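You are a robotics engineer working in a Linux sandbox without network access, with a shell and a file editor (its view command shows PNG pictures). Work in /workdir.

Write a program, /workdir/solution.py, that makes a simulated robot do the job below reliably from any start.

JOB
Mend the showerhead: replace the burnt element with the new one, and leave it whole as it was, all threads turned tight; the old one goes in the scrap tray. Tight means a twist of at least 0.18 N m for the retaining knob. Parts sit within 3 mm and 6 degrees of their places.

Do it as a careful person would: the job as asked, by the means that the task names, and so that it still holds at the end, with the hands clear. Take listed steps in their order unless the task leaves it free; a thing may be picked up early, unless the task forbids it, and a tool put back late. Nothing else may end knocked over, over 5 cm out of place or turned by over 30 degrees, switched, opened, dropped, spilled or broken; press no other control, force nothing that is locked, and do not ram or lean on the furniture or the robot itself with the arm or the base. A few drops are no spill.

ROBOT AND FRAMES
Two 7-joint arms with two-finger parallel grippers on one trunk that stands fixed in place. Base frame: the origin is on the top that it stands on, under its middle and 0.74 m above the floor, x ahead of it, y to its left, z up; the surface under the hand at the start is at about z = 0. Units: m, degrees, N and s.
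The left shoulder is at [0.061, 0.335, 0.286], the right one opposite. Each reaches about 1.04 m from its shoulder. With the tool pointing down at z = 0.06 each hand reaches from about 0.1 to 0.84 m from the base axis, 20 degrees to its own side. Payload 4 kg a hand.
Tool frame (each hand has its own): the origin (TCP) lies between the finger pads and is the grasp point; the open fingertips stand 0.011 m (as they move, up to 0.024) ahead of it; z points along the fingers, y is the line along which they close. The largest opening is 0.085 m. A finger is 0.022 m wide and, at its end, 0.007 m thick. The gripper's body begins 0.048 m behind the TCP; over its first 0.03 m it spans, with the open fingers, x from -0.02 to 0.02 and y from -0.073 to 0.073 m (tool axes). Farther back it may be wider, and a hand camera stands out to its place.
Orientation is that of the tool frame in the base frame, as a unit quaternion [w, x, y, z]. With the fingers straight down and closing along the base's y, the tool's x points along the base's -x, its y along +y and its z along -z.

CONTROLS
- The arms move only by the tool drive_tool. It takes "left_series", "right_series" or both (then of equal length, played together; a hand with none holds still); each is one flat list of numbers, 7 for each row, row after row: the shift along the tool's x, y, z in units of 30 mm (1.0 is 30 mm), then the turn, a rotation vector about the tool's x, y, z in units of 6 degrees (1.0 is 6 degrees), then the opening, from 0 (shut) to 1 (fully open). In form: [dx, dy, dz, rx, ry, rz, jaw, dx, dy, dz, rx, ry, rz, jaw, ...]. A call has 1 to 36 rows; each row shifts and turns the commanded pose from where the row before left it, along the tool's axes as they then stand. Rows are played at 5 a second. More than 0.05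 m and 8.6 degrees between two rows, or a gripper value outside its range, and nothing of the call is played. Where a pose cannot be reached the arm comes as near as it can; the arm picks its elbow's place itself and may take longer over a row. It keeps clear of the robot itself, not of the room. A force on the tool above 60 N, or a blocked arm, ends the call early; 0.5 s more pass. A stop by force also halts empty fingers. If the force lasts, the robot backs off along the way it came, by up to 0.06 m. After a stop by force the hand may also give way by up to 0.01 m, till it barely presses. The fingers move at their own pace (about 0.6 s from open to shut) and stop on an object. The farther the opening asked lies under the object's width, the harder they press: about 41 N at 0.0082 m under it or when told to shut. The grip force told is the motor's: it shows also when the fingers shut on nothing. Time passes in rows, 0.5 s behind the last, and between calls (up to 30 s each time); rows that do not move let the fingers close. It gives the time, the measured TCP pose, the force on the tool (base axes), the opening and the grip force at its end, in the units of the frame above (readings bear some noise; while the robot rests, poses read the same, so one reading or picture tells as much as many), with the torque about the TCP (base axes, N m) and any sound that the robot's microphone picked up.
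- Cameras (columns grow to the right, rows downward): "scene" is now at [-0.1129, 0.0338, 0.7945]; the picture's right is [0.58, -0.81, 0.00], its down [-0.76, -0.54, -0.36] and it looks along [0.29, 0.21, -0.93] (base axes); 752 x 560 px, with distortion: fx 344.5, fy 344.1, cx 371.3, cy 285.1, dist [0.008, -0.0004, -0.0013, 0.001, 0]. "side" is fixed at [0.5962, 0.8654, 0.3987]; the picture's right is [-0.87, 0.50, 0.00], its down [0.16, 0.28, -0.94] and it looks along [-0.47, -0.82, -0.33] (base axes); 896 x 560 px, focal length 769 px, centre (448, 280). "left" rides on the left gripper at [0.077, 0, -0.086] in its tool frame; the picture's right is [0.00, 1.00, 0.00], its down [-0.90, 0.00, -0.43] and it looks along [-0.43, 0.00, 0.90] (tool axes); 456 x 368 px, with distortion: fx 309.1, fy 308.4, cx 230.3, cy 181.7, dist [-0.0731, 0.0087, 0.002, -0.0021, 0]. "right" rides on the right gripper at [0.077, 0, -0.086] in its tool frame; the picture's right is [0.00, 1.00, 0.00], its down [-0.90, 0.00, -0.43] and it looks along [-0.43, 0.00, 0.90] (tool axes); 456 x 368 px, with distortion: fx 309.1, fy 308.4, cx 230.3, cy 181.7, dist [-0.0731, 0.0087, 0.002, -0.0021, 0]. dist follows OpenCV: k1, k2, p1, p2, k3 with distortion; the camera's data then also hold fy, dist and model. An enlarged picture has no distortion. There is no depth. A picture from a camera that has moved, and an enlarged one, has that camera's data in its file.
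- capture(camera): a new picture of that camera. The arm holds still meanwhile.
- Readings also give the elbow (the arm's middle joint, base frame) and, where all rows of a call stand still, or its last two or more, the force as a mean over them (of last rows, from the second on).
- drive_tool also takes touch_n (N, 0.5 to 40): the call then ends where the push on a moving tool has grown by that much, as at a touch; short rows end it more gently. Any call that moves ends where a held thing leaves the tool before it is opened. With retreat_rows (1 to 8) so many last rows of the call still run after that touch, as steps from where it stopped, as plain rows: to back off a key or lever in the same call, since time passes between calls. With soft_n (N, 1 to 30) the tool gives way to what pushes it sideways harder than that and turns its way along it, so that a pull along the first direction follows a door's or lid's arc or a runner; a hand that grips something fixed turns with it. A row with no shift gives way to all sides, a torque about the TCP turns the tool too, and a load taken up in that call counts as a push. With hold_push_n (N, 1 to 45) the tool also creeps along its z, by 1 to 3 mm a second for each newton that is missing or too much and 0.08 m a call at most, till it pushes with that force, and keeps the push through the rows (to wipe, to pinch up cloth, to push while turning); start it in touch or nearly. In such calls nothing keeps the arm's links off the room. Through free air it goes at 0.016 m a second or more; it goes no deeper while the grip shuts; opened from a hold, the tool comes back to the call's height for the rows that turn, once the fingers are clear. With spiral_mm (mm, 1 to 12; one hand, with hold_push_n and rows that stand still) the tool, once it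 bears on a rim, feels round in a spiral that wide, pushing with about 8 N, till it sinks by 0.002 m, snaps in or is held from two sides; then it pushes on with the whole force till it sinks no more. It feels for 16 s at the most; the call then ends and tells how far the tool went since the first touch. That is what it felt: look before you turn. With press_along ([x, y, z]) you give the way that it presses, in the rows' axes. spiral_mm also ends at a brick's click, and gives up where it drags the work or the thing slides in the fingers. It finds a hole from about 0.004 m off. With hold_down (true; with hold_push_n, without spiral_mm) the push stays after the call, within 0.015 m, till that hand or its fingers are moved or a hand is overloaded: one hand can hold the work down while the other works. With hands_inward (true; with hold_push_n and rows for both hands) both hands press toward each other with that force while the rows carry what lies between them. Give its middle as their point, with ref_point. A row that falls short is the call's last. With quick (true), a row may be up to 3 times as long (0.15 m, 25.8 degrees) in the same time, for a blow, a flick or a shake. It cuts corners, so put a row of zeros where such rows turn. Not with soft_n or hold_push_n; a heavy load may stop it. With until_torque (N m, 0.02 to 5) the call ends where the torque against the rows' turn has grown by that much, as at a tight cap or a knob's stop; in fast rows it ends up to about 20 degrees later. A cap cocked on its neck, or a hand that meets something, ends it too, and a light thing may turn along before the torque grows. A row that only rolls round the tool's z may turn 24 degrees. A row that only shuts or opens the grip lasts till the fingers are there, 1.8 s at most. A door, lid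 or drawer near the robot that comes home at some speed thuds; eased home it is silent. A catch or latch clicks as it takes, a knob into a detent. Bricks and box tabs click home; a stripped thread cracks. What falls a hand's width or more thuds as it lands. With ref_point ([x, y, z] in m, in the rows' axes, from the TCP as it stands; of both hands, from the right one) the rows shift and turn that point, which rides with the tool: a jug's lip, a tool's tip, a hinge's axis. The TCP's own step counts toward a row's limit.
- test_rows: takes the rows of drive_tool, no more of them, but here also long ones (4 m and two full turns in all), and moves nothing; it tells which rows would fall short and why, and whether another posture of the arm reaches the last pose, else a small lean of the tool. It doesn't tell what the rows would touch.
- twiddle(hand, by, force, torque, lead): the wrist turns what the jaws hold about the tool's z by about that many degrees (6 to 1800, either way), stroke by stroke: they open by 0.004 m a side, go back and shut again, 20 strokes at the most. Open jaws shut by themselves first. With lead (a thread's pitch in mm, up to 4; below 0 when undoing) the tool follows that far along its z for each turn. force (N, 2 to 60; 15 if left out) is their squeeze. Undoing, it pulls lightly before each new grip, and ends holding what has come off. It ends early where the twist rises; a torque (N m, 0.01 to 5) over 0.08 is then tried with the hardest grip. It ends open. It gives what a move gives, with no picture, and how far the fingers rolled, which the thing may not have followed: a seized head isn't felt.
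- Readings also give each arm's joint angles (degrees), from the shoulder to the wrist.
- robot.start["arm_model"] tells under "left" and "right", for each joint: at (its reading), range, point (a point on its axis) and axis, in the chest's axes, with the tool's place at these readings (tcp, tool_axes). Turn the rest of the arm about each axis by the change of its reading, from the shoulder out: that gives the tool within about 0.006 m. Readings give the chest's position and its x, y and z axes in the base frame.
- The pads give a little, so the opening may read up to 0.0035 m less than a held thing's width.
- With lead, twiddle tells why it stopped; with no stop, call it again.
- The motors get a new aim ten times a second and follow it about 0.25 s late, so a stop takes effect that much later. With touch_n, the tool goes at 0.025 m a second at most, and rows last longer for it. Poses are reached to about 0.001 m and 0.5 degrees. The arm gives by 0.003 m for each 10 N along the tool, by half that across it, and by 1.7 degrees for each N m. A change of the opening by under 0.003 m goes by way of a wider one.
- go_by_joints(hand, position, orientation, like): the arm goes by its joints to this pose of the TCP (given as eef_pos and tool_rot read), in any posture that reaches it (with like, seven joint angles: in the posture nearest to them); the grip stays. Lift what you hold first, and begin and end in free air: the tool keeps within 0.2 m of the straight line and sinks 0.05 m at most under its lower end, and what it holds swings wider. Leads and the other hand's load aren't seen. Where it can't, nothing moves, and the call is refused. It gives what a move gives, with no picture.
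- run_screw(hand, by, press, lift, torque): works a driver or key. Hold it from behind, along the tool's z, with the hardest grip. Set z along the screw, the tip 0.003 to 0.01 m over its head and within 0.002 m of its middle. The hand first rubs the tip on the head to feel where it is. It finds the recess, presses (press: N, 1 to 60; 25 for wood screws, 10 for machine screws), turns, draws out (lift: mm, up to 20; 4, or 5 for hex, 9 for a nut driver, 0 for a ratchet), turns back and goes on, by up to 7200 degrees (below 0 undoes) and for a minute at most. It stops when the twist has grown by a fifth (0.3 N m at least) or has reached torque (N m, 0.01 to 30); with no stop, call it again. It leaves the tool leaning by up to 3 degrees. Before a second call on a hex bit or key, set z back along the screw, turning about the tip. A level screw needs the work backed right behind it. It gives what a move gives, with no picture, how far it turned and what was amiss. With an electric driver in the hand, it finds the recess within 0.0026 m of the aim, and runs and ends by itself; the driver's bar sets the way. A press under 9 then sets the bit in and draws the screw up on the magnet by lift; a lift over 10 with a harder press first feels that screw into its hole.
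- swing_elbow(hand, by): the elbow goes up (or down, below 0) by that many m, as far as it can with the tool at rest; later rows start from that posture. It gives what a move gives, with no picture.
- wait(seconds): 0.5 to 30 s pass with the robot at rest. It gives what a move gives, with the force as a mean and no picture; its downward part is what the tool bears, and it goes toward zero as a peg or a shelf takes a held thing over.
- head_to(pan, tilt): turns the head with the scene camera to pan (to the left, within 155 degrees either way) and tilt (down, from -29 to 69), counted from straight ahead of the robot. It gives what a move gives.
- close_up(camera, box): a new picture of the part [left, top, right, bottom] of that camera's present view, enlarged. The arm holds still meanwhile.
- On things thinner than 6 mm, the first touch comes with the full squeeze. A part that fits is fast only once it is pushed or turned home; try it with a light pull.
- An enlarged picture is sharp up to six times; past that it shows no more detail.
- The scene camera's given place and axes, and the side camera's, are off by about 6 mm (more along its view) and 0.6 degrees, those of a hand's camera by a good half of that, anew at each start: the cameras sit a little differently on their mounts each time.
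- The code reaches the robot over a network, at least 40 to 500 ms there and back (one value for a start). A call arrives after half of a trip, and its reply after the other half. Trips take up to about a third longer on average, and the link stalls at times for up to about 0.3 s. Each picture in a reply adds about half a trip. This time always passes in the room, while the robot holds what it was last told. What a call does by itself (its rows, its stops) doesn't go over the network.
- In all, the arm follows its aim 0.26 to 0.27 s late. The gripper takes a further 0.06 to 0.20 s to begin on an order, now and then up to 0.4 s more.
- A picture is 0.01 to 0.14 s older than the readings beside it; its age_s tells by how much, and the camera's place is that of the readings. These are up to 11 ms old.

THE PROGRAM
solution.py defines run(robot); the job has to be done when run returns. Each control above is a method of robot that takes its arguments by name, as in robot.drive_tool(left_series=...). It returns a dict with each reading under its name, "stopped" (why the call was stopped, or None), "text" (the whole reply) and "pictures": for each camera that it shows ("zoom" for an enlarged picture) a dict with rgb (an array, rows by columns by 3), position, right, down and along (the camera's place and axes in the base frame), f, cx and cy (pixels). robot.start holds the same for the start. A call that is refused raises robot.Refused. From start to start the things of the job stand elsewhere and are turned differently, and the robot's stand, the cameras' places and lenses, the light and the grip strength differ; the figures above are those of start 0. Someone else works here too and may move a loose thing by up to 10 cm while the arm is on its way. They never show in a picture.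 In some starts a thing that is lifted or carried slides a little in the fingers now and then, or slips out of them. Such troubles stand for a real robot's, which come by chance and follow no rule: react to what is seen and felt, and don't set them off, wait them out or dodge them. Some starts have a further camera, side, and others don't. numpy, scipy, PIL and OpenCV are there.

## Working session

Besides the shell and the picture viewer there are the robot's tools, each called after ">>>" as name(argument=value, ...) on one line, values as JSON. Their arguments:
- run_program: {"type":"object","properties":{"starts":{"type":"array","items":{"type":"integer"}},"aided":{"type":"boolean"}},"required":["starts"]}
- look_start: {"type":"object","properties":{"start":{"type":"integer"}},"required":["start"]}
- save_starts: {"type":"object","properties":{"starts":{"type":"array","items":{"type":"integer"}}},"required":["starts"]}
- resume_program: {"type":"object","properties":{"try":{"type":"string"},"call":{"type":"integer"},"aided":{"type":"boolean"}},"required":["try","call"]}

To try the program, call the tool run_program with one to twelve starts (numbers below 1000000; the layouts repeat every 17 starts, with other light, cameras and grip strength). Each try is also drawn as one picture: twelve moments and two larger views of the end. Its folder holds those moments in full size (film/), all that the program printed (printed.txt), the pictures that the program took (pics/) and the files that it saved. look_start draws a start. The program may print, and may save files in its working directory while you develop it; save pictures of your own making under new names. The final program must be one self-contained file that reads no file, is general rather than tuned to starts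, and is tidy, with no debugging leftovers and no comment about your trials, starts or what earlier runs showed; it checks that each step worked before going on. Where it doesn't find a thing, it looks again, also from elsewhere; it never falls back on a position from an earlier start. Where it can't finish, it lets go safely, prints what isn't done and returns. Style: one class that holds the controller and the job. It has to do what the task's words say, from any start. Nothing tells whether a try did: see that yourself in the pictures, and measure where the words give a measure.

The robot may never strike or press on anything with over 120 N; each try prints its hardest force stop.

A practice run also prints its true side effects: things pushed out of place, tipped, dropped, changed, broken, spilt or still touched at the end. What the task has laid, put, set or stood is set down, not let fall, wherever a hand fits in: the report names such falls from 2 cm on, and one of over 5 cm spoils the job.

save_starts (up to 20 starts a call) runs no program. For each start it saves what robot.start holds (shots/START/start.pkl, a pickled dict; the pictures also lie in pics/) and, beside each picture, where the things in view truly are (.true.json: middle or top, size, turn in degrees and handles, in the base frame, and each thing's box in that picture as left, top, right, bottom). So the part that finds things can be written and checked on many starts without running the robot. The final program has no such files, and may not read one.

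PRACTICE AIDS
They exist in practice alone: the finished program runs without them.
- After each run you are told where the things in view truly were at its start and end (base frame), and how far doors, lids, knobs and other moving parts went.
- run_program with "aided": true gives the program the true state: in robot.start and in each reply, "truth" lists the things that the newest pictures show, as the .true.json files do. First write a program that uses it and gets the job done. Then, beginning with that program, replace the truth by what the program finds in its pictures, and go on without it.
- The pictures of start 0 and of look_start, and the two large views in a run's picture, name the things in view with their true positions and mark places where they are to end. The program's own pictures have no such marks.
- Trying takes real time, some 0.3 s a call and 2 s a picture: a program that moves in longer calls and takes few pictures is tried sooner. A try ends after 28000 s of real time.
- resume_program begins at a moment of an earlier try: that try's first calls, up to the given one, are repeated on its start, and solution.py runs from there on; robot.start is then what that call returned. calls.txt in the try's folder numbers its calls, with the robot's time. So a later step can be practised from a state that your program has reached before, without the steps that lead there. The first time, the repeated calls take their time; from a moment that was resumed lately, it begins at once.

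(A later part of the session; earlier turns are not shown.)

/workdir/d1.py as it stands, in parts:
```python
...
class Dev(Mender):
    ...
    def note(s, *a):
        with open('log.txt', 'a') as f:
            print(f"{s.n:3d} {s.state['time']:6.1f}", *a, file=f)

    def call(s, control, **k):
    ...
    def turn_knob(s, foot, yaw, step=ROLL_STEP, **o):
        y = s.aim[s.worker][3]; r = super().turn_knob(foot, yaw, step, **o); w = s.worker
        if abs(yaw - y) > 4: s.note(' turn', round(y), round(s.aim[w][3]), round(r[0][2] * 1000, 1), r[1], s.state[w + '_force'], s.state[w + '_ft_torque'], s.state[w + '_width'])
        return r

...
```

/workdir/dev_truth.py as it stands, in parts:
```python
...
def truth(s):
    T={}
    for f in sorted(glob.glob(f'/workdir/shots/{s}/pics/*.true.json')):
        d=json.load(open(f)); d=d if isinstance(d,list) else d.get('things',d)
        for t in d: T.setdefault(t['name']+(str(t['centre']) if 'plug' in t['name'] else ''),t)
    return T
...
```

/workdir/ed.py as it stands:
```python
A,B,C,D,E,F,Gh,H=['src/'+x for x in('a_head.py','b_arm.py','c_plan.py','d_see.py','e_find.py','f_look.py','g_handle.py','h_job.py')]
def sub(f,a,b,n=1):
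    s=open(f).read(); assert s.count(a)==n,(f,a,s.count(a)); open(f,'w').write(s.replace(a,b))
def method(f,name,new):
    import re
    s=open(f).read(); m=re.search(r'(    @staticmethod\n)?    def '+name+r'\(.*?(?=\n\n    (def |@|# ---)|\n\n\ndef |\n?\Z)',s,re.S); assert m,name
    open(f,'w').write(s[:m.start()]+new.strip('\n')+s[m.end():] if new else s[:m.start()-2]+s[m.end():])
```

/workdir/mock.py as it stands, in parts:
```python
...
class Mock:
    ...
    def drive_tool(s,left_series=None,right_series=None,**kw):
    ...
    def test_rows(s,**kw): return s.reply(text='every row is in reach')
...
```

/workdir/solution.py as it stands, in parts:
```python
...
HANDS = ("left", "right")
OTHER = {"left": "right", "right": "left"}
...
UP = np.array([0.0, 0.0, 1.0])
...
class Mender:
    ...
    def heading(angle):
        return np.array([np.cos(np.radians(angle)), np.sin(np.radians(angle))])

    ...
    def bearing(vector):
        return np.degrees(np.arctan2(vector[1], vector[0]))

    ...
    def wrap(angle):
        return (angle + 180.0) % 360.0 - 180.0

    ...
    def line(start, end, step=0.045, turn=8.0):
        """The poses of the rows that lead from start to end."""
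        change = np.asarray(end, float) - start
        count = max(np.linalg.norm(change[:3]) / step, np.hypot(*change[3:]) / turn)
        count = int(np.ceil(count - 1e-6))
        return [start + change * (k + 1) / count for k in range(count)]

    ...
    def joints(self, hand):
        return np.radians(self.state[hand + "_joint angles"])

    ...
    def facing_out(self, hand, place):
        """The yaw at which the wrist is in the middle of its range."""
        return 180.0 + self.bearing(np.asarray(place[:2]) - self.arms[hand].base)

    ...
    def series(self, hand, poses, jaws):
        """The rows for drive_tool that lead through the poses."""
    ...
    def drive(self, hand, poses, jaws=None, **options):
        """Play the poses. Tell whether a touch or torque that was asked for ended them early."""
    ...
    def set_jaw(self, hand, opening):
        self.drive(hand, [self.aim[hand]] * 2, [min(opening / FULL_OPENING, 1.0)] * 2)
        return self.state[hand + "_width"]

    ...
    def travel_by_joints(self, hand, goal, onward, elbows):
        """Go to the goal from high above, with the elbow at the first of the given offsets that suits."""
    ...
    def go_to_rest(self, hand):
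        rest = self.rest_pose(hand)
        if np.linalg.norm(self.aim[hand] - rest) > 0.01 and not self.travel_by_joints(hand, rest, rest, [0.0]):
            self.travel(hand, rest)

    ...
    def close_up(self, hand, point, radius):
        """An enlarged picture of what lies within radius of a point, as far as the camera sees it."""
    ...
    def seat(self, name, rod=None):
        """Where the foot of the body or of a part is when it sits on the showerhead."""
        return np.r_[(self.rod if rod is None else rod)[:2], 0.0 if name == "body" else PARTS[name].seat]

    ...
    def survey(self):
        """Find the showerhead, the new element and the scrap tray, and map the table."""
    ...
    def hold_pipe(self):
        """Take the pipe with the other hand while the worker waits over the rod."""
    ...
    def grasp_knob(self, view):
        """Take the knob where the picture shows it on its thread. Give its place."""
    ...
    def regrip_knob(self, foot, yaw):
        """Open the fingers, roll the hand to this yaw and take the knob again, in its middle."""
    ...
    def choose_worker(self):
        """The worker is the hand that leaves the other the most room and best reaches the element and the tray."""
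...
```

```bash
cd /workdir && awk '/STEP 6/{f=1} f' runs/019_start49/log.txt | cut -c1-700 | head -24; grep -n -B6 -A16 LOST runs/019_start56/log.txt | cut -c1-330
```

```text
168  378.6 STEP 6 put on the new element right
170  381.8  see new element [139.6 234.3   0.3] moved [-5.9  4.4 -1.7] 0.93 78 err [0.6 0.3 0.3]
173  387.4  grasp right new element [241.3   0. ] [ 0.2  0.  54.4] 0.0311 [0.0, 0.3, 0.5]
175  390.4 STOP time: 390.4
left_eef_pos: [0.34, 0.5601, 0.3]
left_tool_rot: [0.0, 0.94, 0.342, -0.001]
left_force: [0.3, 0.4, 0.5]
left_ft_torque: [0.01, 0.02, 0.02]
left_width: 0.0511
left_gripper_force: 0.1
left_joint angles: [-36.9, 8.5, 3.0, 98.6, -0.4, 73.0, 0.0]
left_elbow: [0.1066, 0.3728, 0.7038]
right_eef_pos: [0.1417, 0.2318, 0.185]
right_tool_rot: [-0.002, 0.86, 0.51, -0.001]
right_force: [0.2, 0.8, 0.1]
right_ft_torque: [0.0, 0.02, -0.01]
right_width: 0.0311
right_gripper_force: 43.5
right_joint angles: [80.5, 40.6, -2.0, 70.2, 1.1, 69.2, -21.0]
right_elbow: [0.1113, -0.0627, 0.606]
right hand ou
175  390.4 TROUBLE the right arm was stopped: out of reach
176  391.5 STOP time: 391.5
left_eef_pos: [0.34, 0.5601, 0.3]
37- 95  242.8  held knob [ 0.3  0.3 26.3] 0.0 err [ 0.2 -0.1  0.3]
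38- 97  247.8  lower [259.6 210.   26.3] [229.7   0. ] -0.1 [0.9, 0.7, -0.4]
39- 98  249.2  letgo knob [261.4 210.7  -0.1]
40- 98  249.2 STEP 2 take off the rose right
41-100  252.0  see rose [117.2 170.4  65.9] moved [ 0.3 -0.5 -0.1] 0.8 135 err [ 0.2 -0.6 -0.1]
42-103  257.5  grasp right rose [243.3   0. ] [-0.2  0.  63. ] 0.0319 [-0.8, -0.7, -0.7]
43:104  260.0 LOST right rose 0.0 time: 260.0
44-left_eef_pos: [0.3398, 0.5601, 0.3001]
45-left_tool_rot: [-0.001, 0.94, 0.342, 0.0]
46-left_force: [0.3, -0.3, -0.3]
47-left_ft_torque: [0.02, 0.01, -0.02]
48-left_width: 0.0516
49-left_gripper_force: 0.0
50-left_joint angles: [-40.0, 8.4, -0.4, 98.7, 0.1, 72.9, -0.5]
51-left_elbow: [0.1049, 0.3743, 0.7027]
52-
53-105  261.0 STOP time: 261.0
54-left_eef_pos: [0.3398, 0.5601, 0.3001]
55-left_tool_rot: [-0.001, 0.94, 0.342, 0.0]
56-left_force: [0.0, -0.1, 0.5]
57-left_ft_torque: [0.02, 0.0, 0.0]
58-left_width: 0.0516
59-left_gripper_force: 0.0
--
65-right_ft_torque: [0.02, 0.0, 0.01]
66-right_width: 0.0
67-right_gripper_force: 18.6
68-right_joint angles: [81.7, 31.6, -2.4, 84.1, 1.4, 64.2, -21.0]
69-right_elbow: [0.0968, -0.1113, 0.6433]
70-right join
71:105  261.0 LOST right rose 0.0 time: 261.0
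72-left_eef_pos: [0.3398, 0.5601, 0.3001]
73-left_tool_rot: [-0.001, 0.94, 0.342, 0.0]
74-left_force: [0.0, -0.1, 0.5]
75-left_ft_torque: [0.02, 0.0, 0.0]
76-left_width: 0.0516
77-left_gripper_force: 0.0
78-left_joint angles: [-40.0, 8.4, -0.4, 98.7, 0.1, 72.9, -0.5]
79-left_elbow: [0.1049, 0.3743, 0.7027]
80-righ
81-105  261.0 TROUBLE the right arm was stopped: stopped in row 1 (right hand): the held thing left the tool; the commanded pose is now the measured one
82-106  262.1  letgo rose [117.9 170.6 135.9]
83-109  264.2  see rose [117.4 169.8  66. ] moved [ 0.2 -0.6  0. ] 0.8 135 err [ 0.4 -0.2  0. ]
84-110  264.2  onrod rose 0.79 135 [-0.1  0.   0. ] err [ 0.4 -0.2  0. ]
85-112  266.6  see rose [117.3 169.6  66.1] moved [-0.1 -0.2  0.1] 0.79 136 err [ 0.3 -0.4  0.1]
86-115  272.3  grasp right rose [243.3   0. ] [-0.2 -0.  64. ] 0.0314 [-0.6, 0.3, 0.3]
87-119  277.6  held rose [ 0.   0.1 63.8] -0.0 err [ 0.7  0.1 -0.5]
--
121-right_force: [0.3, -0.3, 0.4]
122-right_ft_torque: [0.02, -0.01, -0.02]
123-right_width: 0.0
124-right_gripper_force: 21.0
125-right_joint angles: [88.0, 31.7, 7.4, 86.3, -4.3, 61.8, -52.4]
126-right_elbow: [0.0727, -0.1062, 0
127:165  361.6 LOST right burnt element 0.0 time: 361.6
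128-left_eef_pos: [0.1964, 0.1372, 0.0296]
129-left_tool_rot: [-0.051, 0.933, -0.183, -0.307]
130-left_force: [-0.3, 0.4, 0.0]
131-left_ft_torque: [-0.19, 0.04, 0.01]
132-left_width: 0.0249
133-left_gripper_force: 26.0
134-left_joint angles: [1.9, 68.1, -61.7, 114.3, 38.5, 65.2, -64.6]
135-left_elbow: [0.4472, 0.3267, 
136-165  361.6 TROUBLE the right arm was stopped: stopped in row 12 (right hand): the held thing left the tool; the commanded pose is now the measured one
137-166  362.7  letgo burnt element [116.9 168.7 133.5]
138-178  379.7  see body [117.4 168.5  -0.1] moved [-0.6  0.3 -0.1] 0.88 172 err [-0.3  0.  -0.1]
139-180  381.8  see body [117.6 168.2  -0.2] moved [ 0.3 -0.3 -0.2] 0.91 172 err [ 0.  -0.3 -0.2]
140-180  381.8  plan right (3.83, 0.22, 36.0, 207, array([ 75., 267.]))
141-184  390.8  see body [117.5 168.1  -0.1] moved [-0.1 -0.1 -0.1] 0.93 172 err [-0.1 -0.4 -0.1]
142-188  396.7  see body [117.5 168.   -0.2] moved [-0.  -0.1 -0.2] 0.93 172 err [-0.2 -0.5 -0.2]
143-191  402.8 HEARD ['heard: snap']
```

```bash
cd /workdir && grep -E "^ *[0-9]+ +[0-9.]+ " runs/019_start56/log.txt | awk '$1>=100 && $1<=260' | cut -c1-170; grep -A8 "^175  390.4 STOP" runs/019_start49/log.txt >/dev/null; grep -h "right hand ou" -A2 runs/019_start49/log.txt | head; sed -n '170,178p' runs/019_start49/calls.txt | cut -c1-400
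```

```text
100  252.0  see rose [117.2 170.4  65.9] moved [ 0.3 -0.5 -0.1] 0.8 135 err [ 0.2 -0.6 -0.1]
103  257.5  grasp right rose [243.3   0. ] [-0.2  0.  63. ] 0.0319 [-0.8, -0.7, -0.7]
104  260.0 LOST right rose 0.0 time: 260.0
105  261.0 STOP time: 261.0
105  261.0 LOST right rose 0.0 time: 261.0
105  261.0 TROUBLE the right arm was stopped: stopped in row 1 (right hand): the held thing left the tool; the commanded pose is now the measured one
106  262.1  letgo rose [117.9 170.6 135.9]
109  264.2  see rose [117.4 169.8  66. ] moved [ 0.2 -0.6  0. ] 0.8 135 err [ 0.4 -0.2  0. ]
110  264.2  onrod rose 0.79 135 [-0.1  0.   0. ] err [ 0.4 -0.2  0. ]
112  266.6  see rose [117.3 169.6  66.1] moved [-0.1 -0.2  0.1] 0.79 136 err [ 0.3 -0.4  0.1]
115  272.3  grasp right rose [243.3   0. ] [-0.2 -0.  64. ] 0.0314 [-0.6, 0.3, 0.3]
119  277.6  held rose [ 0.   0.1 63.8] -0.0 err [ 0.7  0.1 -0.5]
121  284.1  lower [359.9 210.1  63.8] [220.9  -0. ] 0.1 [-0.3, 0.2, -1.1]
122  285.4  letgo rose [360.9 210.8   0.1]
122  285.4 STEP 3 take off the strainer right
124  288.4  see body [117.6 170.   -0.1] moved [ 0.2  0.4 -0.1] 0.86 137 err [-0.3 -1.  -0.1]
127  294.0  grasp right strainer [243.3   0. ] [-1.3 -0.  28.3] 0.0222 [-0.3, 1.8, 1.6]
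131  299.6  held strainer [-1.8 -0.1 28.7] -0.0 err [ 0.3 -0.1  0. ]
133  304.9  lower [486.6 180.8  28.7] [210.2  -0. ] -0.5 [0.3, -0.8, 0.8]
134  306.2  letgo strainer [486.  180.5  -0.5]
134  306.2 STEP 4 take off the chamber right
136  310.3  see body [117.9 168.5  -0.2] moved [ 0.4 -1.5 -0.2] 0.92 168 err [ 0.3 -0.9 -0.2]
139  316.6  grasp right chamber [243.3   0. ] [ 0.4 -0.  57.5] 0.0479 [-0.7, -0.2, -0.3]
143  322.2  held chamber [ 0.9  0.1 58. ] -0.0 err [ 0.4 -0.5 -0.4]
145  327.6  lower [149.4  39.3  58. ] [236.3  -0. ] -0.6 [1.0, -0.1, 0.8]
146  329.1  letgo chamber [150.8  39.5  -0.6]
146  329.1 STEP 5 move the burnt element to the scrap tray right
150  333.8  see body [118.3 168.6  -0. ] moved [ 0.4  0.1 -0. ] 0.88 172 err [-0.3  0.2 -0. ]
152  335.8  see body [118.5 168.4  -0.2] moved [ 0.2 -0.2 -0.2] 0.92 172 err [-0.2 -0.1 -0.2]
152  335.8  plan right (3.84, 0.22, 36.0, 207, array([ 75., 267.]))
156  344.8  see body [118.1 168.3  -0.3] moved [-0.3 -0.2 -0.3] 0.93 172 err [-0.5 -0.2 -0.3]
160  350.5  see body [118.  168.2  -0.2] moved [-0.1 -0.  -0.2] 0.93 172 err [-0.6 -0.3 -0.2]
163  356.5  grasp right burnt element [207.3   0. ] [-0.5  0.  53.9] 0.0321 [-0.4, 1.0, -0.1]
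164  358.4 HEARD ['heard: pop']
165  361.6 STOP time: 361.6
165  361.6 LOST right burnt element 0.0 time: 361.6
165  361.6 TROUBLE the right arm was stopped: stopped in row 12 (right hand): the held thing left the tool; the commanded pose is now the measured one
166  362.7  letgo burnt element [116.9 168.7 133.5]
178  379.7  see body [117.4 168.5  -0.1] moved [-0.6  0.3 -0.1] 0.88 172 err [-0.3  0.  -0.1]
180  381.8  see body [117.6 168.2  -0.2] moved [ 0.3 -0.3 -0.2] 0.91 172 err [ 0.  -0.3 -0.2]
180  381.8  plan right (3.83, 0.22, 36.0, 207, array([ 75., 267.]))
184  390.8  see body [117.5 168.1  -0.1] moved [-0.1 -0.1 -0.1] 0.93 172 err [-0.1 -0.4 -0.1]
188  396.7  see body [117.5 168.   -0.2] moved [-0.  -0.1 -0.2] 0.93 172 err [-0.2 -0.5 -0.2]
191  402.8 HEARD ['heard: snap']
191  402.8  grasp right burnt element [207.3   0. ] [-0.1  0.  54.3] 0.0321 [-0.3, 0.4, 1.1]
192  404.7 HEARD ['heard: pop']
203  425.6  lower [240.1 -70.   58.3] [200.3   0. ] -0.3 [-0.4, 0.1, 0.2]
204  427.1  letgo burnt element [239.4 -70.5   3.7]
206  429.1 STEP 6 put on the new element right
211  438.8  see new element [265.6 513.8   0.3] moved [-1.1 -2.5 -1.7] 0.91 79 err [-0.4  1.8  0.3]
220  453.2  mount left 4 [ 0.6  3.   0.1  2.5  7.  -0.3]
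221  453.2  see new element [265.2 510.5   2.1] moved [-1.6 -5.8  0.1] 0.92 79 err [-0.8 -1.5  2.1]
224  462.5  grasp left new element [212.   0.] [ 0.2  0.  53.2] 0.0318 [-0.1, -0.4, 1.0]
228  470.3  held new element [ 1.1  0.7 60.5] -0.0 err [-0.4 -0.6  2.9]
230  475.6  lower [354.4 -23.9  60.5] [149.7  -0. ] 2.5 [0.5, -0.6, -0.2]
231  476.9  letgo new element [350.9 -24.5   2.5]
236  486.7  see new element [351.2 -24.4  -0.2] moved [ 0.3  0.1 -0.2] 0.92 79 err [-0.8 -0.4 -0.2]
239  492.3  grasp right new element [206.4   0. ] [ 1.2  0.  52.8] 0.0321 [0.0, 0.8, 1.2]
242  497.0  see body [117.7 168.1  -0.2] moved [ 0.2  0.1 -0.2] 0.93 151 err [ 0.1 -0.4 -0.2]
243  497.0  held new element [ 1.9  0.3 52.3] -0.0 err [ 0.7 -0.5 -0.5]
245  506.2 HEARD ['heard: snap']
245  506.2  lower [116.5 166.6  82.3] [243.3  -0. ] 0.4 [-0.1, 0.8, 1.0]
247  510.2  letgo new element [115.3 168.   30.3]
249  512.1  see body [114.9 167.4  -0.3] moved [-2.7 -0.7 -0.3] 0.9 172 err [-0.5 -0.5 -0.3]
250  512.1  onrod new element 0.86 72 [ 0.  -0.1 -0.3] err [-0.  -0.7 -0.3]
250  512.1 STEP 7 put on the chamber right
252  514.8  see chamber [151.   39.9  -0.4] moved [ 0.1  0.5 -0.4] 0.88 90 err [-0.  -1.1 -0.4]
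255  521.2  grasp right chamber [236.3   0. ] [ 1.4  0.  57.6] 0.0474 [0.0, 0.4, 0.3]
258  525.1  see body [114.9 167.3  -0.2] moved [-0.  -0.1 -0.2] 0.88 112 err [-0.5 -0.6 -0.2]
259  525.1  held chamber [ 2.1  0.1 57.7] -0.0 err [ 0.4 -0.7 -0.3]
right hand ou
175  390.4 TROUBLE the right arm was stopped: out of reach
176  391.5 STOP time: 391.5
170 382.0 s close_up
171 384.2 s drive_tool
172 386.1 s drive_tool
173 387.4 s drive_tool
174 388.9 s drive_tool
175 390.4 s drive_tool
176 391.5 s drive_tool
177 392.5 s drive_tool
178 393.4 s drive_tool
```

View /workdir/runs/019_start49/film.png

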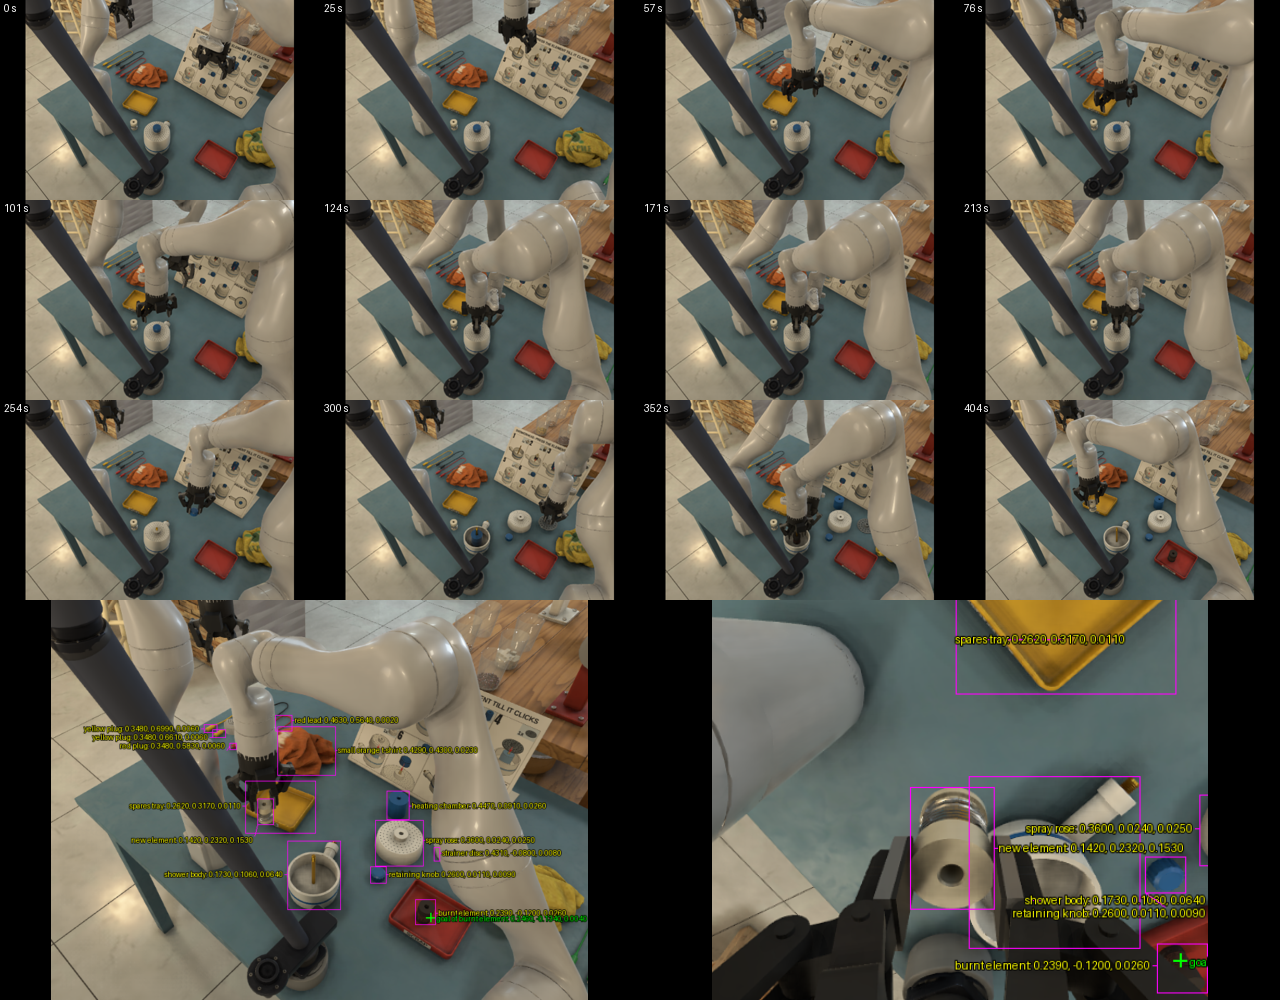

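```bash
cd /workdir && ls runs/019_start44 runs/019_start44/pics | head -40; for n in 44 51 56; do echo == $n; grep -E " turn " runs/019_start$n/log.txt | awk '{printf "%s>%s ", $4,$5}'; echo; done; head -c 1500 runs/019_start44/printed.txt
```

```text
runs/019_start44:
calls.txt
film
film.png
log.txt
pics
printed.txt
solution.py
state_0_0.pkl
state_10_220.pkl
state_1_21.pkl
state_2_91.pkl
state_3_103.pkl
state_4_115.pkl
state_5_127.pkl
state_6_159.pkl
state_7_175.pkl
state_8_190.pkl
state_9_205.pkl

runs/019_start44/pics:
000_left.json
000_left.png
000_right.json
000_right.png
000_scene.json
000_scene.png
000_side.json
000_side.png
008_left.json
008_left.png
010_left.json
010_left.png
013_left.json
013_left.png
015_left.json
015_left.png
019_right.json
019_right.png
021_right.json
== 44
249>369 129>369 129>369 129>369 129>369 129>369 129>369 129>369 129>369 129>369 249>217 369>129 369>129 369>129 369>129 369>129 369>129 369>129 369>129 369>150 189>159 
== 51
168>192 84>192 84>192 84>192 84>192 84>192 84>192 84>192 84>192 84>192 84>192 84>192 84>192 84>192 84>192 84>192 84>192 84>192 84>192 84>192 84>192 180>148 192>84 192>84 192>84 192>84 192>84 192>84 192>84 192>84 192>84 192>84 192>84 192>84 192>84 192>84 192>84 192>84 192>84 192>84 192>84 192>114 114>84 
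== 56
207>255 75>255 75>255 75>255 75>255 75>255 75>255 75>255 75>255 75>255 75>255 75>255 75>255 219>187 255>87 255>87 255>87 255>87 255>87 255>87 255>87 255>87 255>87 255>87 255>87 255>87 255>141 141>111 
END 11 of 11
```

```bash
cd /workdir && cat > /tmp/r1.py <<'EOF'
import numpy as np
def run(robot):
    r=robot.test_rows(right_series=[0,0,-1.5,0,0,0,0]*5); print(r['text'][-900:])
    r=robot.drive_tool(right_series=[0,0,-1.4,0,0,0,0]*3); print(r['text'])
    print([l for l in robot.test_rows(right_series=[0,0,-.2,0,0,0,0]*10)['text'].split('\n')])
    for row in ([1,0,0,0,0,0,0],[-1,0,0,0,0,0,0],[0,1,0,0,0,0,0],[0,-1,0,0,0,0,0],[0,0,0,0,0,1,0],[0,0,0,0,0,-1,0]):
        r=robot.test_rows(right_series=row*3+[0,0,-1,0,0,0,0]*3); print(row,r['text'][-500:], {k:v for k,v in r.items() if k not in('text',)})
EOF
cp /tmp/r1.py solution.py
```

```text
(no output)
```

>>> resume_program(try="019_start49", call=174)

```text
start 49: the program ran to its end; ended at 391 s after 9 calls; force stops 0; side effects: shower element is still touched; picture: runs/020_start49/film.png
truly, at the start (base frame, m): shower body middle [0.174, 0.104, 0.064], turned -163.0 degrees; spray rose middle [0.14, 0.093, 0.091], turned -163.0 degrees; new element middle [0.139, 0.234, 0.022], turned 94.0 degrees; retaining knob middle [0.14, 0.093, 0.125], turned -163.0 degrees; shower scrap top [0.246, -0.134, 0.004], turned -86.0 degrees; black plug middle [0.398, 0.603, 0.006], turned -75.0 degrees; red lead middle [0.463, 0.564, 0.002]; black plug middle [0.398, 0.641, 0.006], turned -70.0 degrees; black lead middle [0.512, 0.622, 0.002]; yellow lead middle [0.462, 0.68, 0.002]; red plug middle [0.348, 0.583, 0.006], turned -84.0 degrees; yellow plug middle [0.348, 0.661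, 0.006], turned 69.0 degrees; red plug middle [0.348, 0.545, 0.006], turned 55.0 degrees; yellow plug middle [0.348, 0.699, 0.006], turned -80.0 degrees; small orange t-shirt middle [0.429, 0.43, 0.023]; leaflet middle [0.614, 0.096, 0.133], turned -90.0 degrees
truly, at the end (base frame, m): shower body middle [0.173, 0.106, 0.064], turned -161.0 degrees; heating chamber middle [0.446, 0.091, 0.026], turned 168.0 degrees; strainer disc middle [0.431, -0.08, 0.008], turned 139.0 degrees; spray rose middle [0.36, 0.025, 0.025], turned 170.0 degrees; new element middle [0.142, 0.232, 0.157], turned 94.0 degrees; retaining knob middle [0.261, 0.01, 0.009], turned -178.0 degrees; burnt element middle [0.239, -0.12, 0.026], turned 155.0 degrees; shower scrap top [0.246, -0.134, 0.004], turned -86.0 degrees; spares tray middle [0.262, 0.317, 0.011], turned -76.0 degrees; red plug middle [0.348, 0.545, 0.006], turned 55.0 degrees; red plug middle [0.348, 0.583, 0.006], turned -84.0 degrees; black plug middle [0.398, 0.603, 0.006], turned -75.0 degrees; black plug middle [0.398, 0.641, 0.006], turned -70.0 degrees; yellow plug middle [0.348, 0.661, 0.006], turned 69.0 degrees; small orange t-shirt middle [0.429, 0.43, 0.023]; red lead middle [0.463, 0.564, 0.002]
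4, 98.5, -0.3, 73.1, 0.2]
left_elbow: [0.1062, 0.3711, 0.7003]
right_eef_pos: [0.1424, 0.2321, 0.1895]
right_tool_rot: [0.0, 0.859, 0.512, -0.001]
right_force: [0.9, 0.1, -0.4]
right_ft_torque: [0.0, -0.02, 0.0]
right_width: 0.0317
right_gripper_force: 43.7
right_joint angles: [80.5, 40.5, -1.9, 69.4, 1.2, 70.2, -20.8]
right_elbow: [0.1107, -0.0615, 0.6089]
right hand out of reach, approached as far as the arm can: row 3 (row 3: the arm would meet the other arm; short by 0.023 m and 0.0 degrees)
right joints allow a turn about the tool's z of: [0.0, -20.0]
chest position: [0.0001, 0.0002, 0.2858]
chest axes: [[1.0, 0.0, 0.0], [0.0, 1.0, 0.0], [0.0, 0.0, 1.0]]
['right hand would fall short: row 1, 2, 3, 4, 5, 6, 7, 8, 9, 10 (row 1: the arm would meet the other arm; short by 0.006 m and 0.0 degrees; no clear posture reaches the last pose from here; it does with the tool turned by [7.0, 13.0, 0.0] degrees about the base axes)']
[1, 0, 0, 0, 0, 0, 0] right hand would fall short: row 1, 2, 3, 4, 5, 6 (row 1: the arm would meet the other arm; short by 0.03 m and 0.0 degrees; another posture of the arm reaches the last pose) {'stopped': None, 'right hand would fall short': 'row 1, 2, 3, 4, 5, 6 (row 1: the arm would meet the other arm; short by 0.03 m and 0.0 degrees; another posture of the arm reaches the last pose)', 'pictures': {}}
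[-1, 0, 0, 0, 0, 0, 0] every row is in reach {'stopped': None, 'every row is in reach': '', 'pictures': {}}
[0, 1, 0, 0, 0, 0, 0] every row is in reach {'stopped': None, 'every row is in reach': '', 'pictures': {}}
[0, -1, 0, 0, 0, 0, 0] right hand would fall short: row 1, 2, 3, 4, 5, 6 (row 1: the arm would meet the other arm; short by 0.031 m and 0.0 degrees; no clear posture reaches the last pose from here) {'stopped': None, 'right hand would fall short': 'row 1, 2, 3, 4, 5, 6 (row 1: the arm would meet the other arm; short by 0.031 m and 0.0 degrees; no clear posture reaches the last pose from here)', 'pictures': {}}
[0, 0, 0, 0, 0, 1, 0] right hand would fall short: row 1, 2, 3, 4, 5, 6 (row 1: the arm would meet the other arm; short by 0.001 m and 6.0 degrees; another posture of the arm reaches the last pose) {'stopped': None, 'right hand would fall short': 'row 1, 2, 3, 4, 5, 6 (row 1: the arm would meet the other arm; short by 0.001 m and 6.0 degrees; another posture of the arm reaches the last pose)', 'pictures': {}}
[0, 0, 0, 0, 0, -1, 0] every row is in reach {'stopped': None, 'every row is in reach': '', 'pictures': {}}
```

```bash
cd /workdir
cat > e15.py <<'EOF'

np.set_printoptions(precision=2)
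class Exp(Dev):
    def kyaw(s):
        h = s.worker; s.close_up(h, s.seat('knob') + .01 * UP, .04); t = s.truth.get('retaining knob'); b = s.truth.get('spray rose')
        y = t['yaw'] - b['yaw'] if t and b else np.nan
        return -s.wrap(y)

    def roll(s, by, step):
        h = s.worker; a = s.aim[h]
        s.drive(h, s.line(a, a - [0, 0, 0, by, 0], turn=step)); return s.state[h + '_ft_torque'][2]

    def torque_test(s):
        h = s.worker; foot = s.grasp_knob(s.hold_pipe()); low, high = s.hold.stroke; s.note('K initial', s.kyaw())
        for v in (1, 2, 3, 4, 2, 3):
            s.regrip_knob(foot, low); s.turn_knob(foot, low + 60)
            s.regrip_knob(foot, high); _, st = s.turn_knob(foot, low, until_torque=.22); a = s.kyaw()
            if s.aim[h][3] < low + 48: s.regrip_knob(foot, low + 60)
            if v == 1: s.turn_knob(foot, s.aim[h][3] - 30, step=5.); r = [s.state[h + '_ft_torque'][2]]
            if v == 2: r = [s.roll(30, 5.)]
            if v == 3: r = [s.roll(12, 4.) for _ in range(4)]
            if v == 4: r = [s.roll(36, 12.)]
            r += ['w', s.call('wait', seconds=.5)[h + '_ft_torque'][2]]
            b = s.kyaw(); s.set_jaw(h, .047); s.held[h] = None
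            s.note('K variant', v, st, a, b, s.kyaw(), r, s.state[h + '_gripper_force'])

    def probe(s):
        rng = np.random.default_rng(int(abs(s.robot.start['left_eef_pos'][0]) * 1e4)); out = []
        for hand in HANDS:
            s.go_to_rest(OTHER[hand])
            start = np.array([.33, .0, .25, s.facing_out(hand, [.33, 0.]), 0.])
            s.travel_by_joints(hand, start, start, [0.])
            for k in range(60):
                target = [s.arms[OTHER[hand]].base, s.arms[OTHER[hand]].base, np.array([-.03, 0.]), s.arms[hand].base][k % 4]
                way = s.heading(s.bearing(start[:2] - target) + rng.uniform(-45, 45))
                z = rng.choice([.03, .06, .1, .15, .2, .25]); yaw = s.facing_out(hand, target + .15 * way) + rng.uniform(-150, 150); tilt = rng.choice([0., 0., 0., 20., -20.])
                a = np.r_[target + .25 * way, z, yaw, tilt]; b = np.r_[target + .06 * way, z, yaw, tilt]
                poses = [start + (a - start) * f for f in (.25, .5, .75, 1.)] + [a + (b - a) * (i + 1) / 32 for i in range(32)]
                try: r = s.call('test_rows', **{hand + '_series': s.series(hand, poses, [.55] * 36)})
                except s.robot.Refused: continue
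                out.append((hand, s.joints(hand), s.joints(OTHER[hand]), start, poses, r['text']))
            s.go_to_rest(hand)
        pickle.dump((out, s.arms), open('probes.pkl', 'wb'))


def run(robot):
    s = Exp(robot)
    try:
        s.survey(); s.probe(); s.choose_worker(); s.torque_test()
        print('done')
    except Exception:
        s.note('CRASH', traceback.format_exc()); print('CRASH', traceback.format_exc()[-200:])
EOF
cat src/*.py d1.py e15.py > solution.py
```

```text
(no output)
```

>>> run_program(starts=[43,44,47,41,49,46], aided=true)

```text
start 43: the program ran to its end; ended at 347 s after 246 calls; force stops 0; side effects: shower body is still touched; picture: runs/021_start43/film.png
truly, at the start (base frame, m): shower body middle [0.098, 0.127, 0.064], turned 179.0 degrees; spray rose middle [0.062, 0.128, 0.091], turned 179.0 degrees; new element middle [0.26, 0.016, 0.022], turned -167.0 degrees; retaining knob middle [0.062, 0.128, 0.125], turned 179.0 degrees; shower scrap top [0.177, -0.184, 0.004], turned -77.0 degrees; black lead middle [0.462, 0.572, 0.002]; red lead middle [0.413, 0.514, 0.002]; yellow lead middle [0.412, 0.63, 0.002]; black plug middle [0.348, 0.591, 0.006], turned -70.0 degrees; leaflet middle [0.593, -0.008, 0.133], turned -91.0 degrees; small orange t-shirt middle [0.379, 0.38, 0.023]; scrap tray middle [0.177, -0.184, 0.011], turned -77.0 degrees; spares tray middle [0.193, 0.299, 0.011], turned -94.0 degrees
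truly, at the end (base frame, m): shower body middle [0.097, 0.131, 0.064], turned -178.0 degrees; spray rose middle [0.061, 0.13, 0.091], turned -178.0 degrees; new element middle [0.26, 0.016, 0.022], turned -167.0 degrees; retaining knob middle [0.061, 0.13, 0.125], turned 163.0 degrees; shower scrap top [0.177, -0.184, 0.004], turned -77.0 degrees; spares tray middle [0.193, 0.299, 0.011], turned -94.0 degrees; scrap tray middle [0.177, -0.184, 0.011], turned -77.0 degrees; small orange t-shirt middle [0.379, 0.38, 0.023]
done

start 44: the program ran to its end; ended at 255 s after 245 calls; force stops 0; side effects: shower body is still touched; picture: runs/021_start44/film.png
truly, at the start (base frame, m): shower body middle [0.22, -0.053, 0.064], turned -158.0 degrees; spray rose middle [0.187, -0.067, 0.091], turned -158.0 degrees; new element middle [0.208, 0.161, 0.026], turned -27.0 degrees; retaining knob middle [0.187, -0.067, 0.125], turned -158.0 degrees; shower scrap top [0.25, -0.256, 0.004], turned -89.0 degrees; small yellow t-shirt middle [0.424, -0.403, 0.021]; leaflet middle [0.596, -0.058, 0.133], turned -92.0 degrees; scrap tray middle [0.25, -0.256, 0.011], turned -89.0 degrees; green plug middle [0.348, -0.535, 0.006], turned -77.0 degrees; green lead middle [0.462, -0.554, 0.002]; green plug middle [0.348, -0.573, 0.006], turned -79.0 degrees; blue plug middle [0.398, -0.593, 0.006], turned -75.0 degrees; small orange t-shirt middle [0.429, 0.28, 0.023]; blue lead middle [0.512, -0.612, 0.002]; blue plug middle [0.398, -0.631, 0.006], turned 86.0 degrees; white plug middle [0.348, -0.65, 0.006], turned 89.0 degrees
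truly, at the end (base frame, m): shower body middle [0.218, -0.052, 0.064], turned -159.0 degrees; spray rose middle [0.185, -0.065, 0.091], turned -159.0 degrees; new element middle [0.208, 0.161, 0.026], turned -27.0 degrees; retaining knob middle [0.185, -0.065, 0.125], turned -179.0 degrees; shower scrap top [0.25, -0.256, 0.004], turned -89.0 degrees; spares tray middle [0.244, 0.182, 0.011], turned -72.0 degrees; scrap tray middle [0.25, -0.256, 0.011], turned -89.0 degrees; leaflet middle [0.596, -0.058, 0.133], turned -92.0 degrees; small orange t-shirt middle [0.429, 0.28, 0.023]; small yellow t-shirt middle [0.424, -0.403, 0.021]; red plug middle [0.348, 0.395, 0.006], turned 55.0 degrees
done

start 47: the program ran to its end; ended at 343 s after 246 calls; force stops 0; side effects: shower body is still touched; picture: runs/021_start47/film.png
truly, at the start (base frame, m): shower body middle [0.219, 0.152, 0.064], turned 168.0 degrees; spray rose middle [0.183, 0.16, 0.091], turned 168.0 degrees; new element middle [0.171, 0.287, 0.026], turned -170.0 degrees; retaining knob middle [0.183, 0.16, 0.125], turned 168.0 degrees; shower scrap top [0.204, -0.115, 0.004], turned -86.0 degrees; red lead middle [0.413, 0.564, 0.002]; black plug middle [0.348, 0.603, 0.006], turned -75.0 degrees; small orange t-shirt middle [0.379, 0.43, 0.023]; black lead middle [0.462, 0.622, 0.002]; leaflet middle [0.603, 0.036, 0.133], turned -88.0 degrees; black plug middle [0.348, 0.641, 0.006], turned -70.0 degrees; red plug middle [0.298, 0.545, 0.006], turned 55.0 degrees; red plug middle [0.298, 0.583, 0.006], turned -84.0 degrees; yellow lead middle [0.412, 0.68, 0.002]; yellow plug middle [0.298, 0.661, 0.006], turned 69.0 degrees; yellow plug middle [0.298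, 0.699, 0.006], turned -80.0 degrees
truly, at the end (base frame, m): shower body middle [0.218, 0.152, 0.064], turned 166.0 degrees; spray rose middle [0.183, 0.161, 0.091], turned 166.0 degrees; new element middle [0.171, 0.287, 0.026], turned -170.0 degrees; retaining knob middle [0.183, 0.161, 0.125], turned 147.0 degrees; shower scrap top [0.204, -0.115, 0.004], turned -86.0 degrees; spares tray middle [0.204, 0.326, 0.011], turned -90.0 degrees; scrap tray middle [0.204, -0.115, 0.011], turned -86.0 degrees; small orange t-shirt middle [0.379, 0.43, 0.023]; solar board middle [0.56, 0.08, -0.13], turned -90.0 degrees; leaflet middle [0.603, 0.036, 0.133], turned -88.0 degrees; red plug middle [0.298, 0.545, 0.006], turned 55.0 degrees; small yellow t-shirt middle [0.374, -0.253, 0.021]; red plug middle [0.298, 0.583, 0.006], turned -84.0 degrees; red lead middle [0.413, 0.564, 0.002]
done

start 41: the program ran to its end; ended at 322 s after 245 calls; force stops 0; side effects: shower body is still touched; picture: runs/021_start41/film.png
truly, at the start (base frame, m): shower body middle [0.232, -0.089, 0.064], turned -133.0 degrees; spray rose middle [0.208, -0.115, 0.091], turned -133.0 degrees; new element middle [0.203, 0.141, 0.026], turned 161.0 degrees; retaining knob middle [0.208, -0.115, 0.125], turned -133.0 degrees; shower scrap top [0.226, -0.293, 0.004], turned -84.0 degrees; small yellow t-shirt middle [0.374, -0.453, 0.021]; leaflet middle [0.603, -0.088, 0.133], turned -88.0 degrees; green lead middle [0.412, -0.604, 0.002]; green plug middle [0.298, -0.585, 0.006], turned -77.0 degrees; blue plug middle [0.348, -0.643, 0.006], turned -75.0 degrees; green plug middle [0.298, -0.623, 0.006], turned -79.0 degrees; blue lead middle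 [0.462, -0.662, 0.002]; blue plug middle [0.348, -0.681, 0.006], turned 86.0 degrees; small orange t-shirt middle [0.379, 0.23, 0.023]; scrap tray middle [0.226, -0.293, 0.011], turned -84.0 degrees; white plug middle [0.298, -0.7, 0.006], turned 89.0 degrees
truly, at the end (base frame, m): shower body middle [0.232, -0.088, 0.064], turned -135.0 degrees; spray rose middle [0.206, -0.113, 0.091], turned -135.0 degrees; new element middle [0.203, 0.141, 0.026], turned 161.0 degrees; retaining knob middle [0.206, -0.113, 0.125], turned -155.0 degrees; shower scrap top [0.226, -0.293, 0.004], turned -84.0 degrees; spares tray middle [0.191, 0.122, 0.011], turned -66.0 degrees; scrap tray middle [0.226, -0.293, 0.011], turned -84.0 degrees; small orange t-shirt middle [0.379, 0.23, 0.023]; leaflet middle [0.603, -0.088, 0.133], turned -88.0 degrees; small yellow t-shirt middle [0.374, -0.453, 0.021]; red plug middle [0.298, 0.345, 0.006], turned 55.0 degrees; red plug middle [0.298, 0.383, 0.006], turned -84.0 degrees; red lead middle [0.413, 0.364, 0.002]
done

start 49: the program ran to its end; ended at 289 s after 246 calls; force stops 0; side effects: shower body is still touched; picture: runs/021_start49/film.png
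truly, at the start (base frame, m): shower body middle [0.174, 0.104, 0.064], turned -163.0 degrees; spray rose middle [0.14, 0.093, 0.091], turned -163.0 degrees; new element middle [0.139, 0.234, 0.022], turned 94.0 degrees; retaining knob middle [0.14, 0.093, 0.125], turned -163.0 degrees; shower scrap top [0.246, -0.134, 0.004], turned -86.0 degrees; black plug middle [0.398, 0.603, 0.006], turned -75.0 degrees; red lead middle [0.463, 0.564, 0.002]; black plug middle [0.398, 0.641, 0.006], turned -70.0 degrees; black lead middle [0.512, 0.622, 0.002]; yellow lead middle [0.462, 0.68, 0.002]; red plug middle [0.348, 0.583, 0.006], turned -84.0 degrees; yellow plug middle [0.348, 0.661, 0.006], turned 69.0 degrees; red plug middle [0.348, 0.545, 0.006], turned 55.0 degrees; yellow plug middle [0.348, 0.699, 0.006], turned -80.0 degrees; small orange t-shirt middle [0.429, 0.43, 0.023]; leaflet middle [0.614, 0.096, 0.133], turned -90.0 degrees
truly, at the end (base frame, m): shower body middle [0.174, 0.105, 0.064], turned -163.0 degrees; spray rose middle [0.139, 0.095, 0.091], turned -163.0 degrees; new element middle [0.139, 0.234, 0.022], turned 94.0 degrees; retaining knob middle [0.139, 0.095, 0.125], turned 172.0 degrees; shower scrap top [0.246, -0.134, 0.004], turned -86.0 degrees; spares tray middle [0.262, 0.317, 0.011], turned -76.0 degrees; scrap tray middle [0.246, -0.134, 0.011], turned -86.0 degrees; small orange t-shirt middle [0.429, 0.43, 0.023]; leaflet middle [0.614, 0.096, 0.133], turned -90.0 degrees; small yellow t-shirt middle [0.424, -0.253, 0.021]; red plug middle [0.348, 0.545, 0.006], turned 55.0 degrees
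done

start 46: the program ran to its end; ended at 283 s after 245 calls; force stops 0; side effects: shower body is still touched; picture: runs/021_start46/film.png
truly, at the start (base frame, m): shower body middle [0.212, -0.084, 0.064], turned -176.0 degrees; spray rose middle [0.176, -0.087, 0.091], turned -176.0 degrees; new element middle [0.222, 0.055, 0.022], turned 6.0 degrees; retaining knob middle [0.176, -0.087, 0.125], turned -176.0 degrees; shower scrap top [0.249, -0.264, 0.004], turned -93.0 degrees; small yellow t-shirt middle [0.424, -0.403, 0.021]; green plug middle [0.348, -0.535, 0.006], turned -77.0 degrees; green plug middle [0.348, -0.573, 0.006], turned -79.0 degrees; blue plug middle [0.398, -0.593, 0.006], turned -75.0 degrees; green lead middle [0.462, -0.554, 0.002]; leaflet middle [0.649, -0.048, 0.133], turned -94.0 degrees; blue plug middle [0.398, -0.631, 0.006], turned 86.0 degrees; white plug middle [0.348, -0.65, 0.006], turned 89.0 degrees; blue lead middle [0.512, -0.612, 0.002]; scrap tray middle [0.249, -0.264, 0.011], turned -93.0 degrees
truly, at the end (base frame, m): shower body middle [0.211, -0.085, 0.064], turned 179.0 degrees; spray rose middle [0.175, -0.085, 0.091], turned 179.0 degrees; new element middle [0.222, 0.055, 0.022], turned 6.0 degrees; retaining knob middle [0.175, -0.085, 0.125], turned 155.0 degrees; shower scrap top [0.249, -0.264, 0.004], turned -93.0 degrees; scrap tray middle [0.249, -0.264, 0.011], turned -93.0 degrees; spares tray middle [0.226, 0.183, 0.011], turned -87.0 degrees; small yellow t-shirt middle [0.424, -0.403, 0.021]; leaflet middle [0.649, -0.048, 0.133], turned -94.0 degrees; small orange t-shirt middle [0.429, 0.28, 0.023]
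done
```

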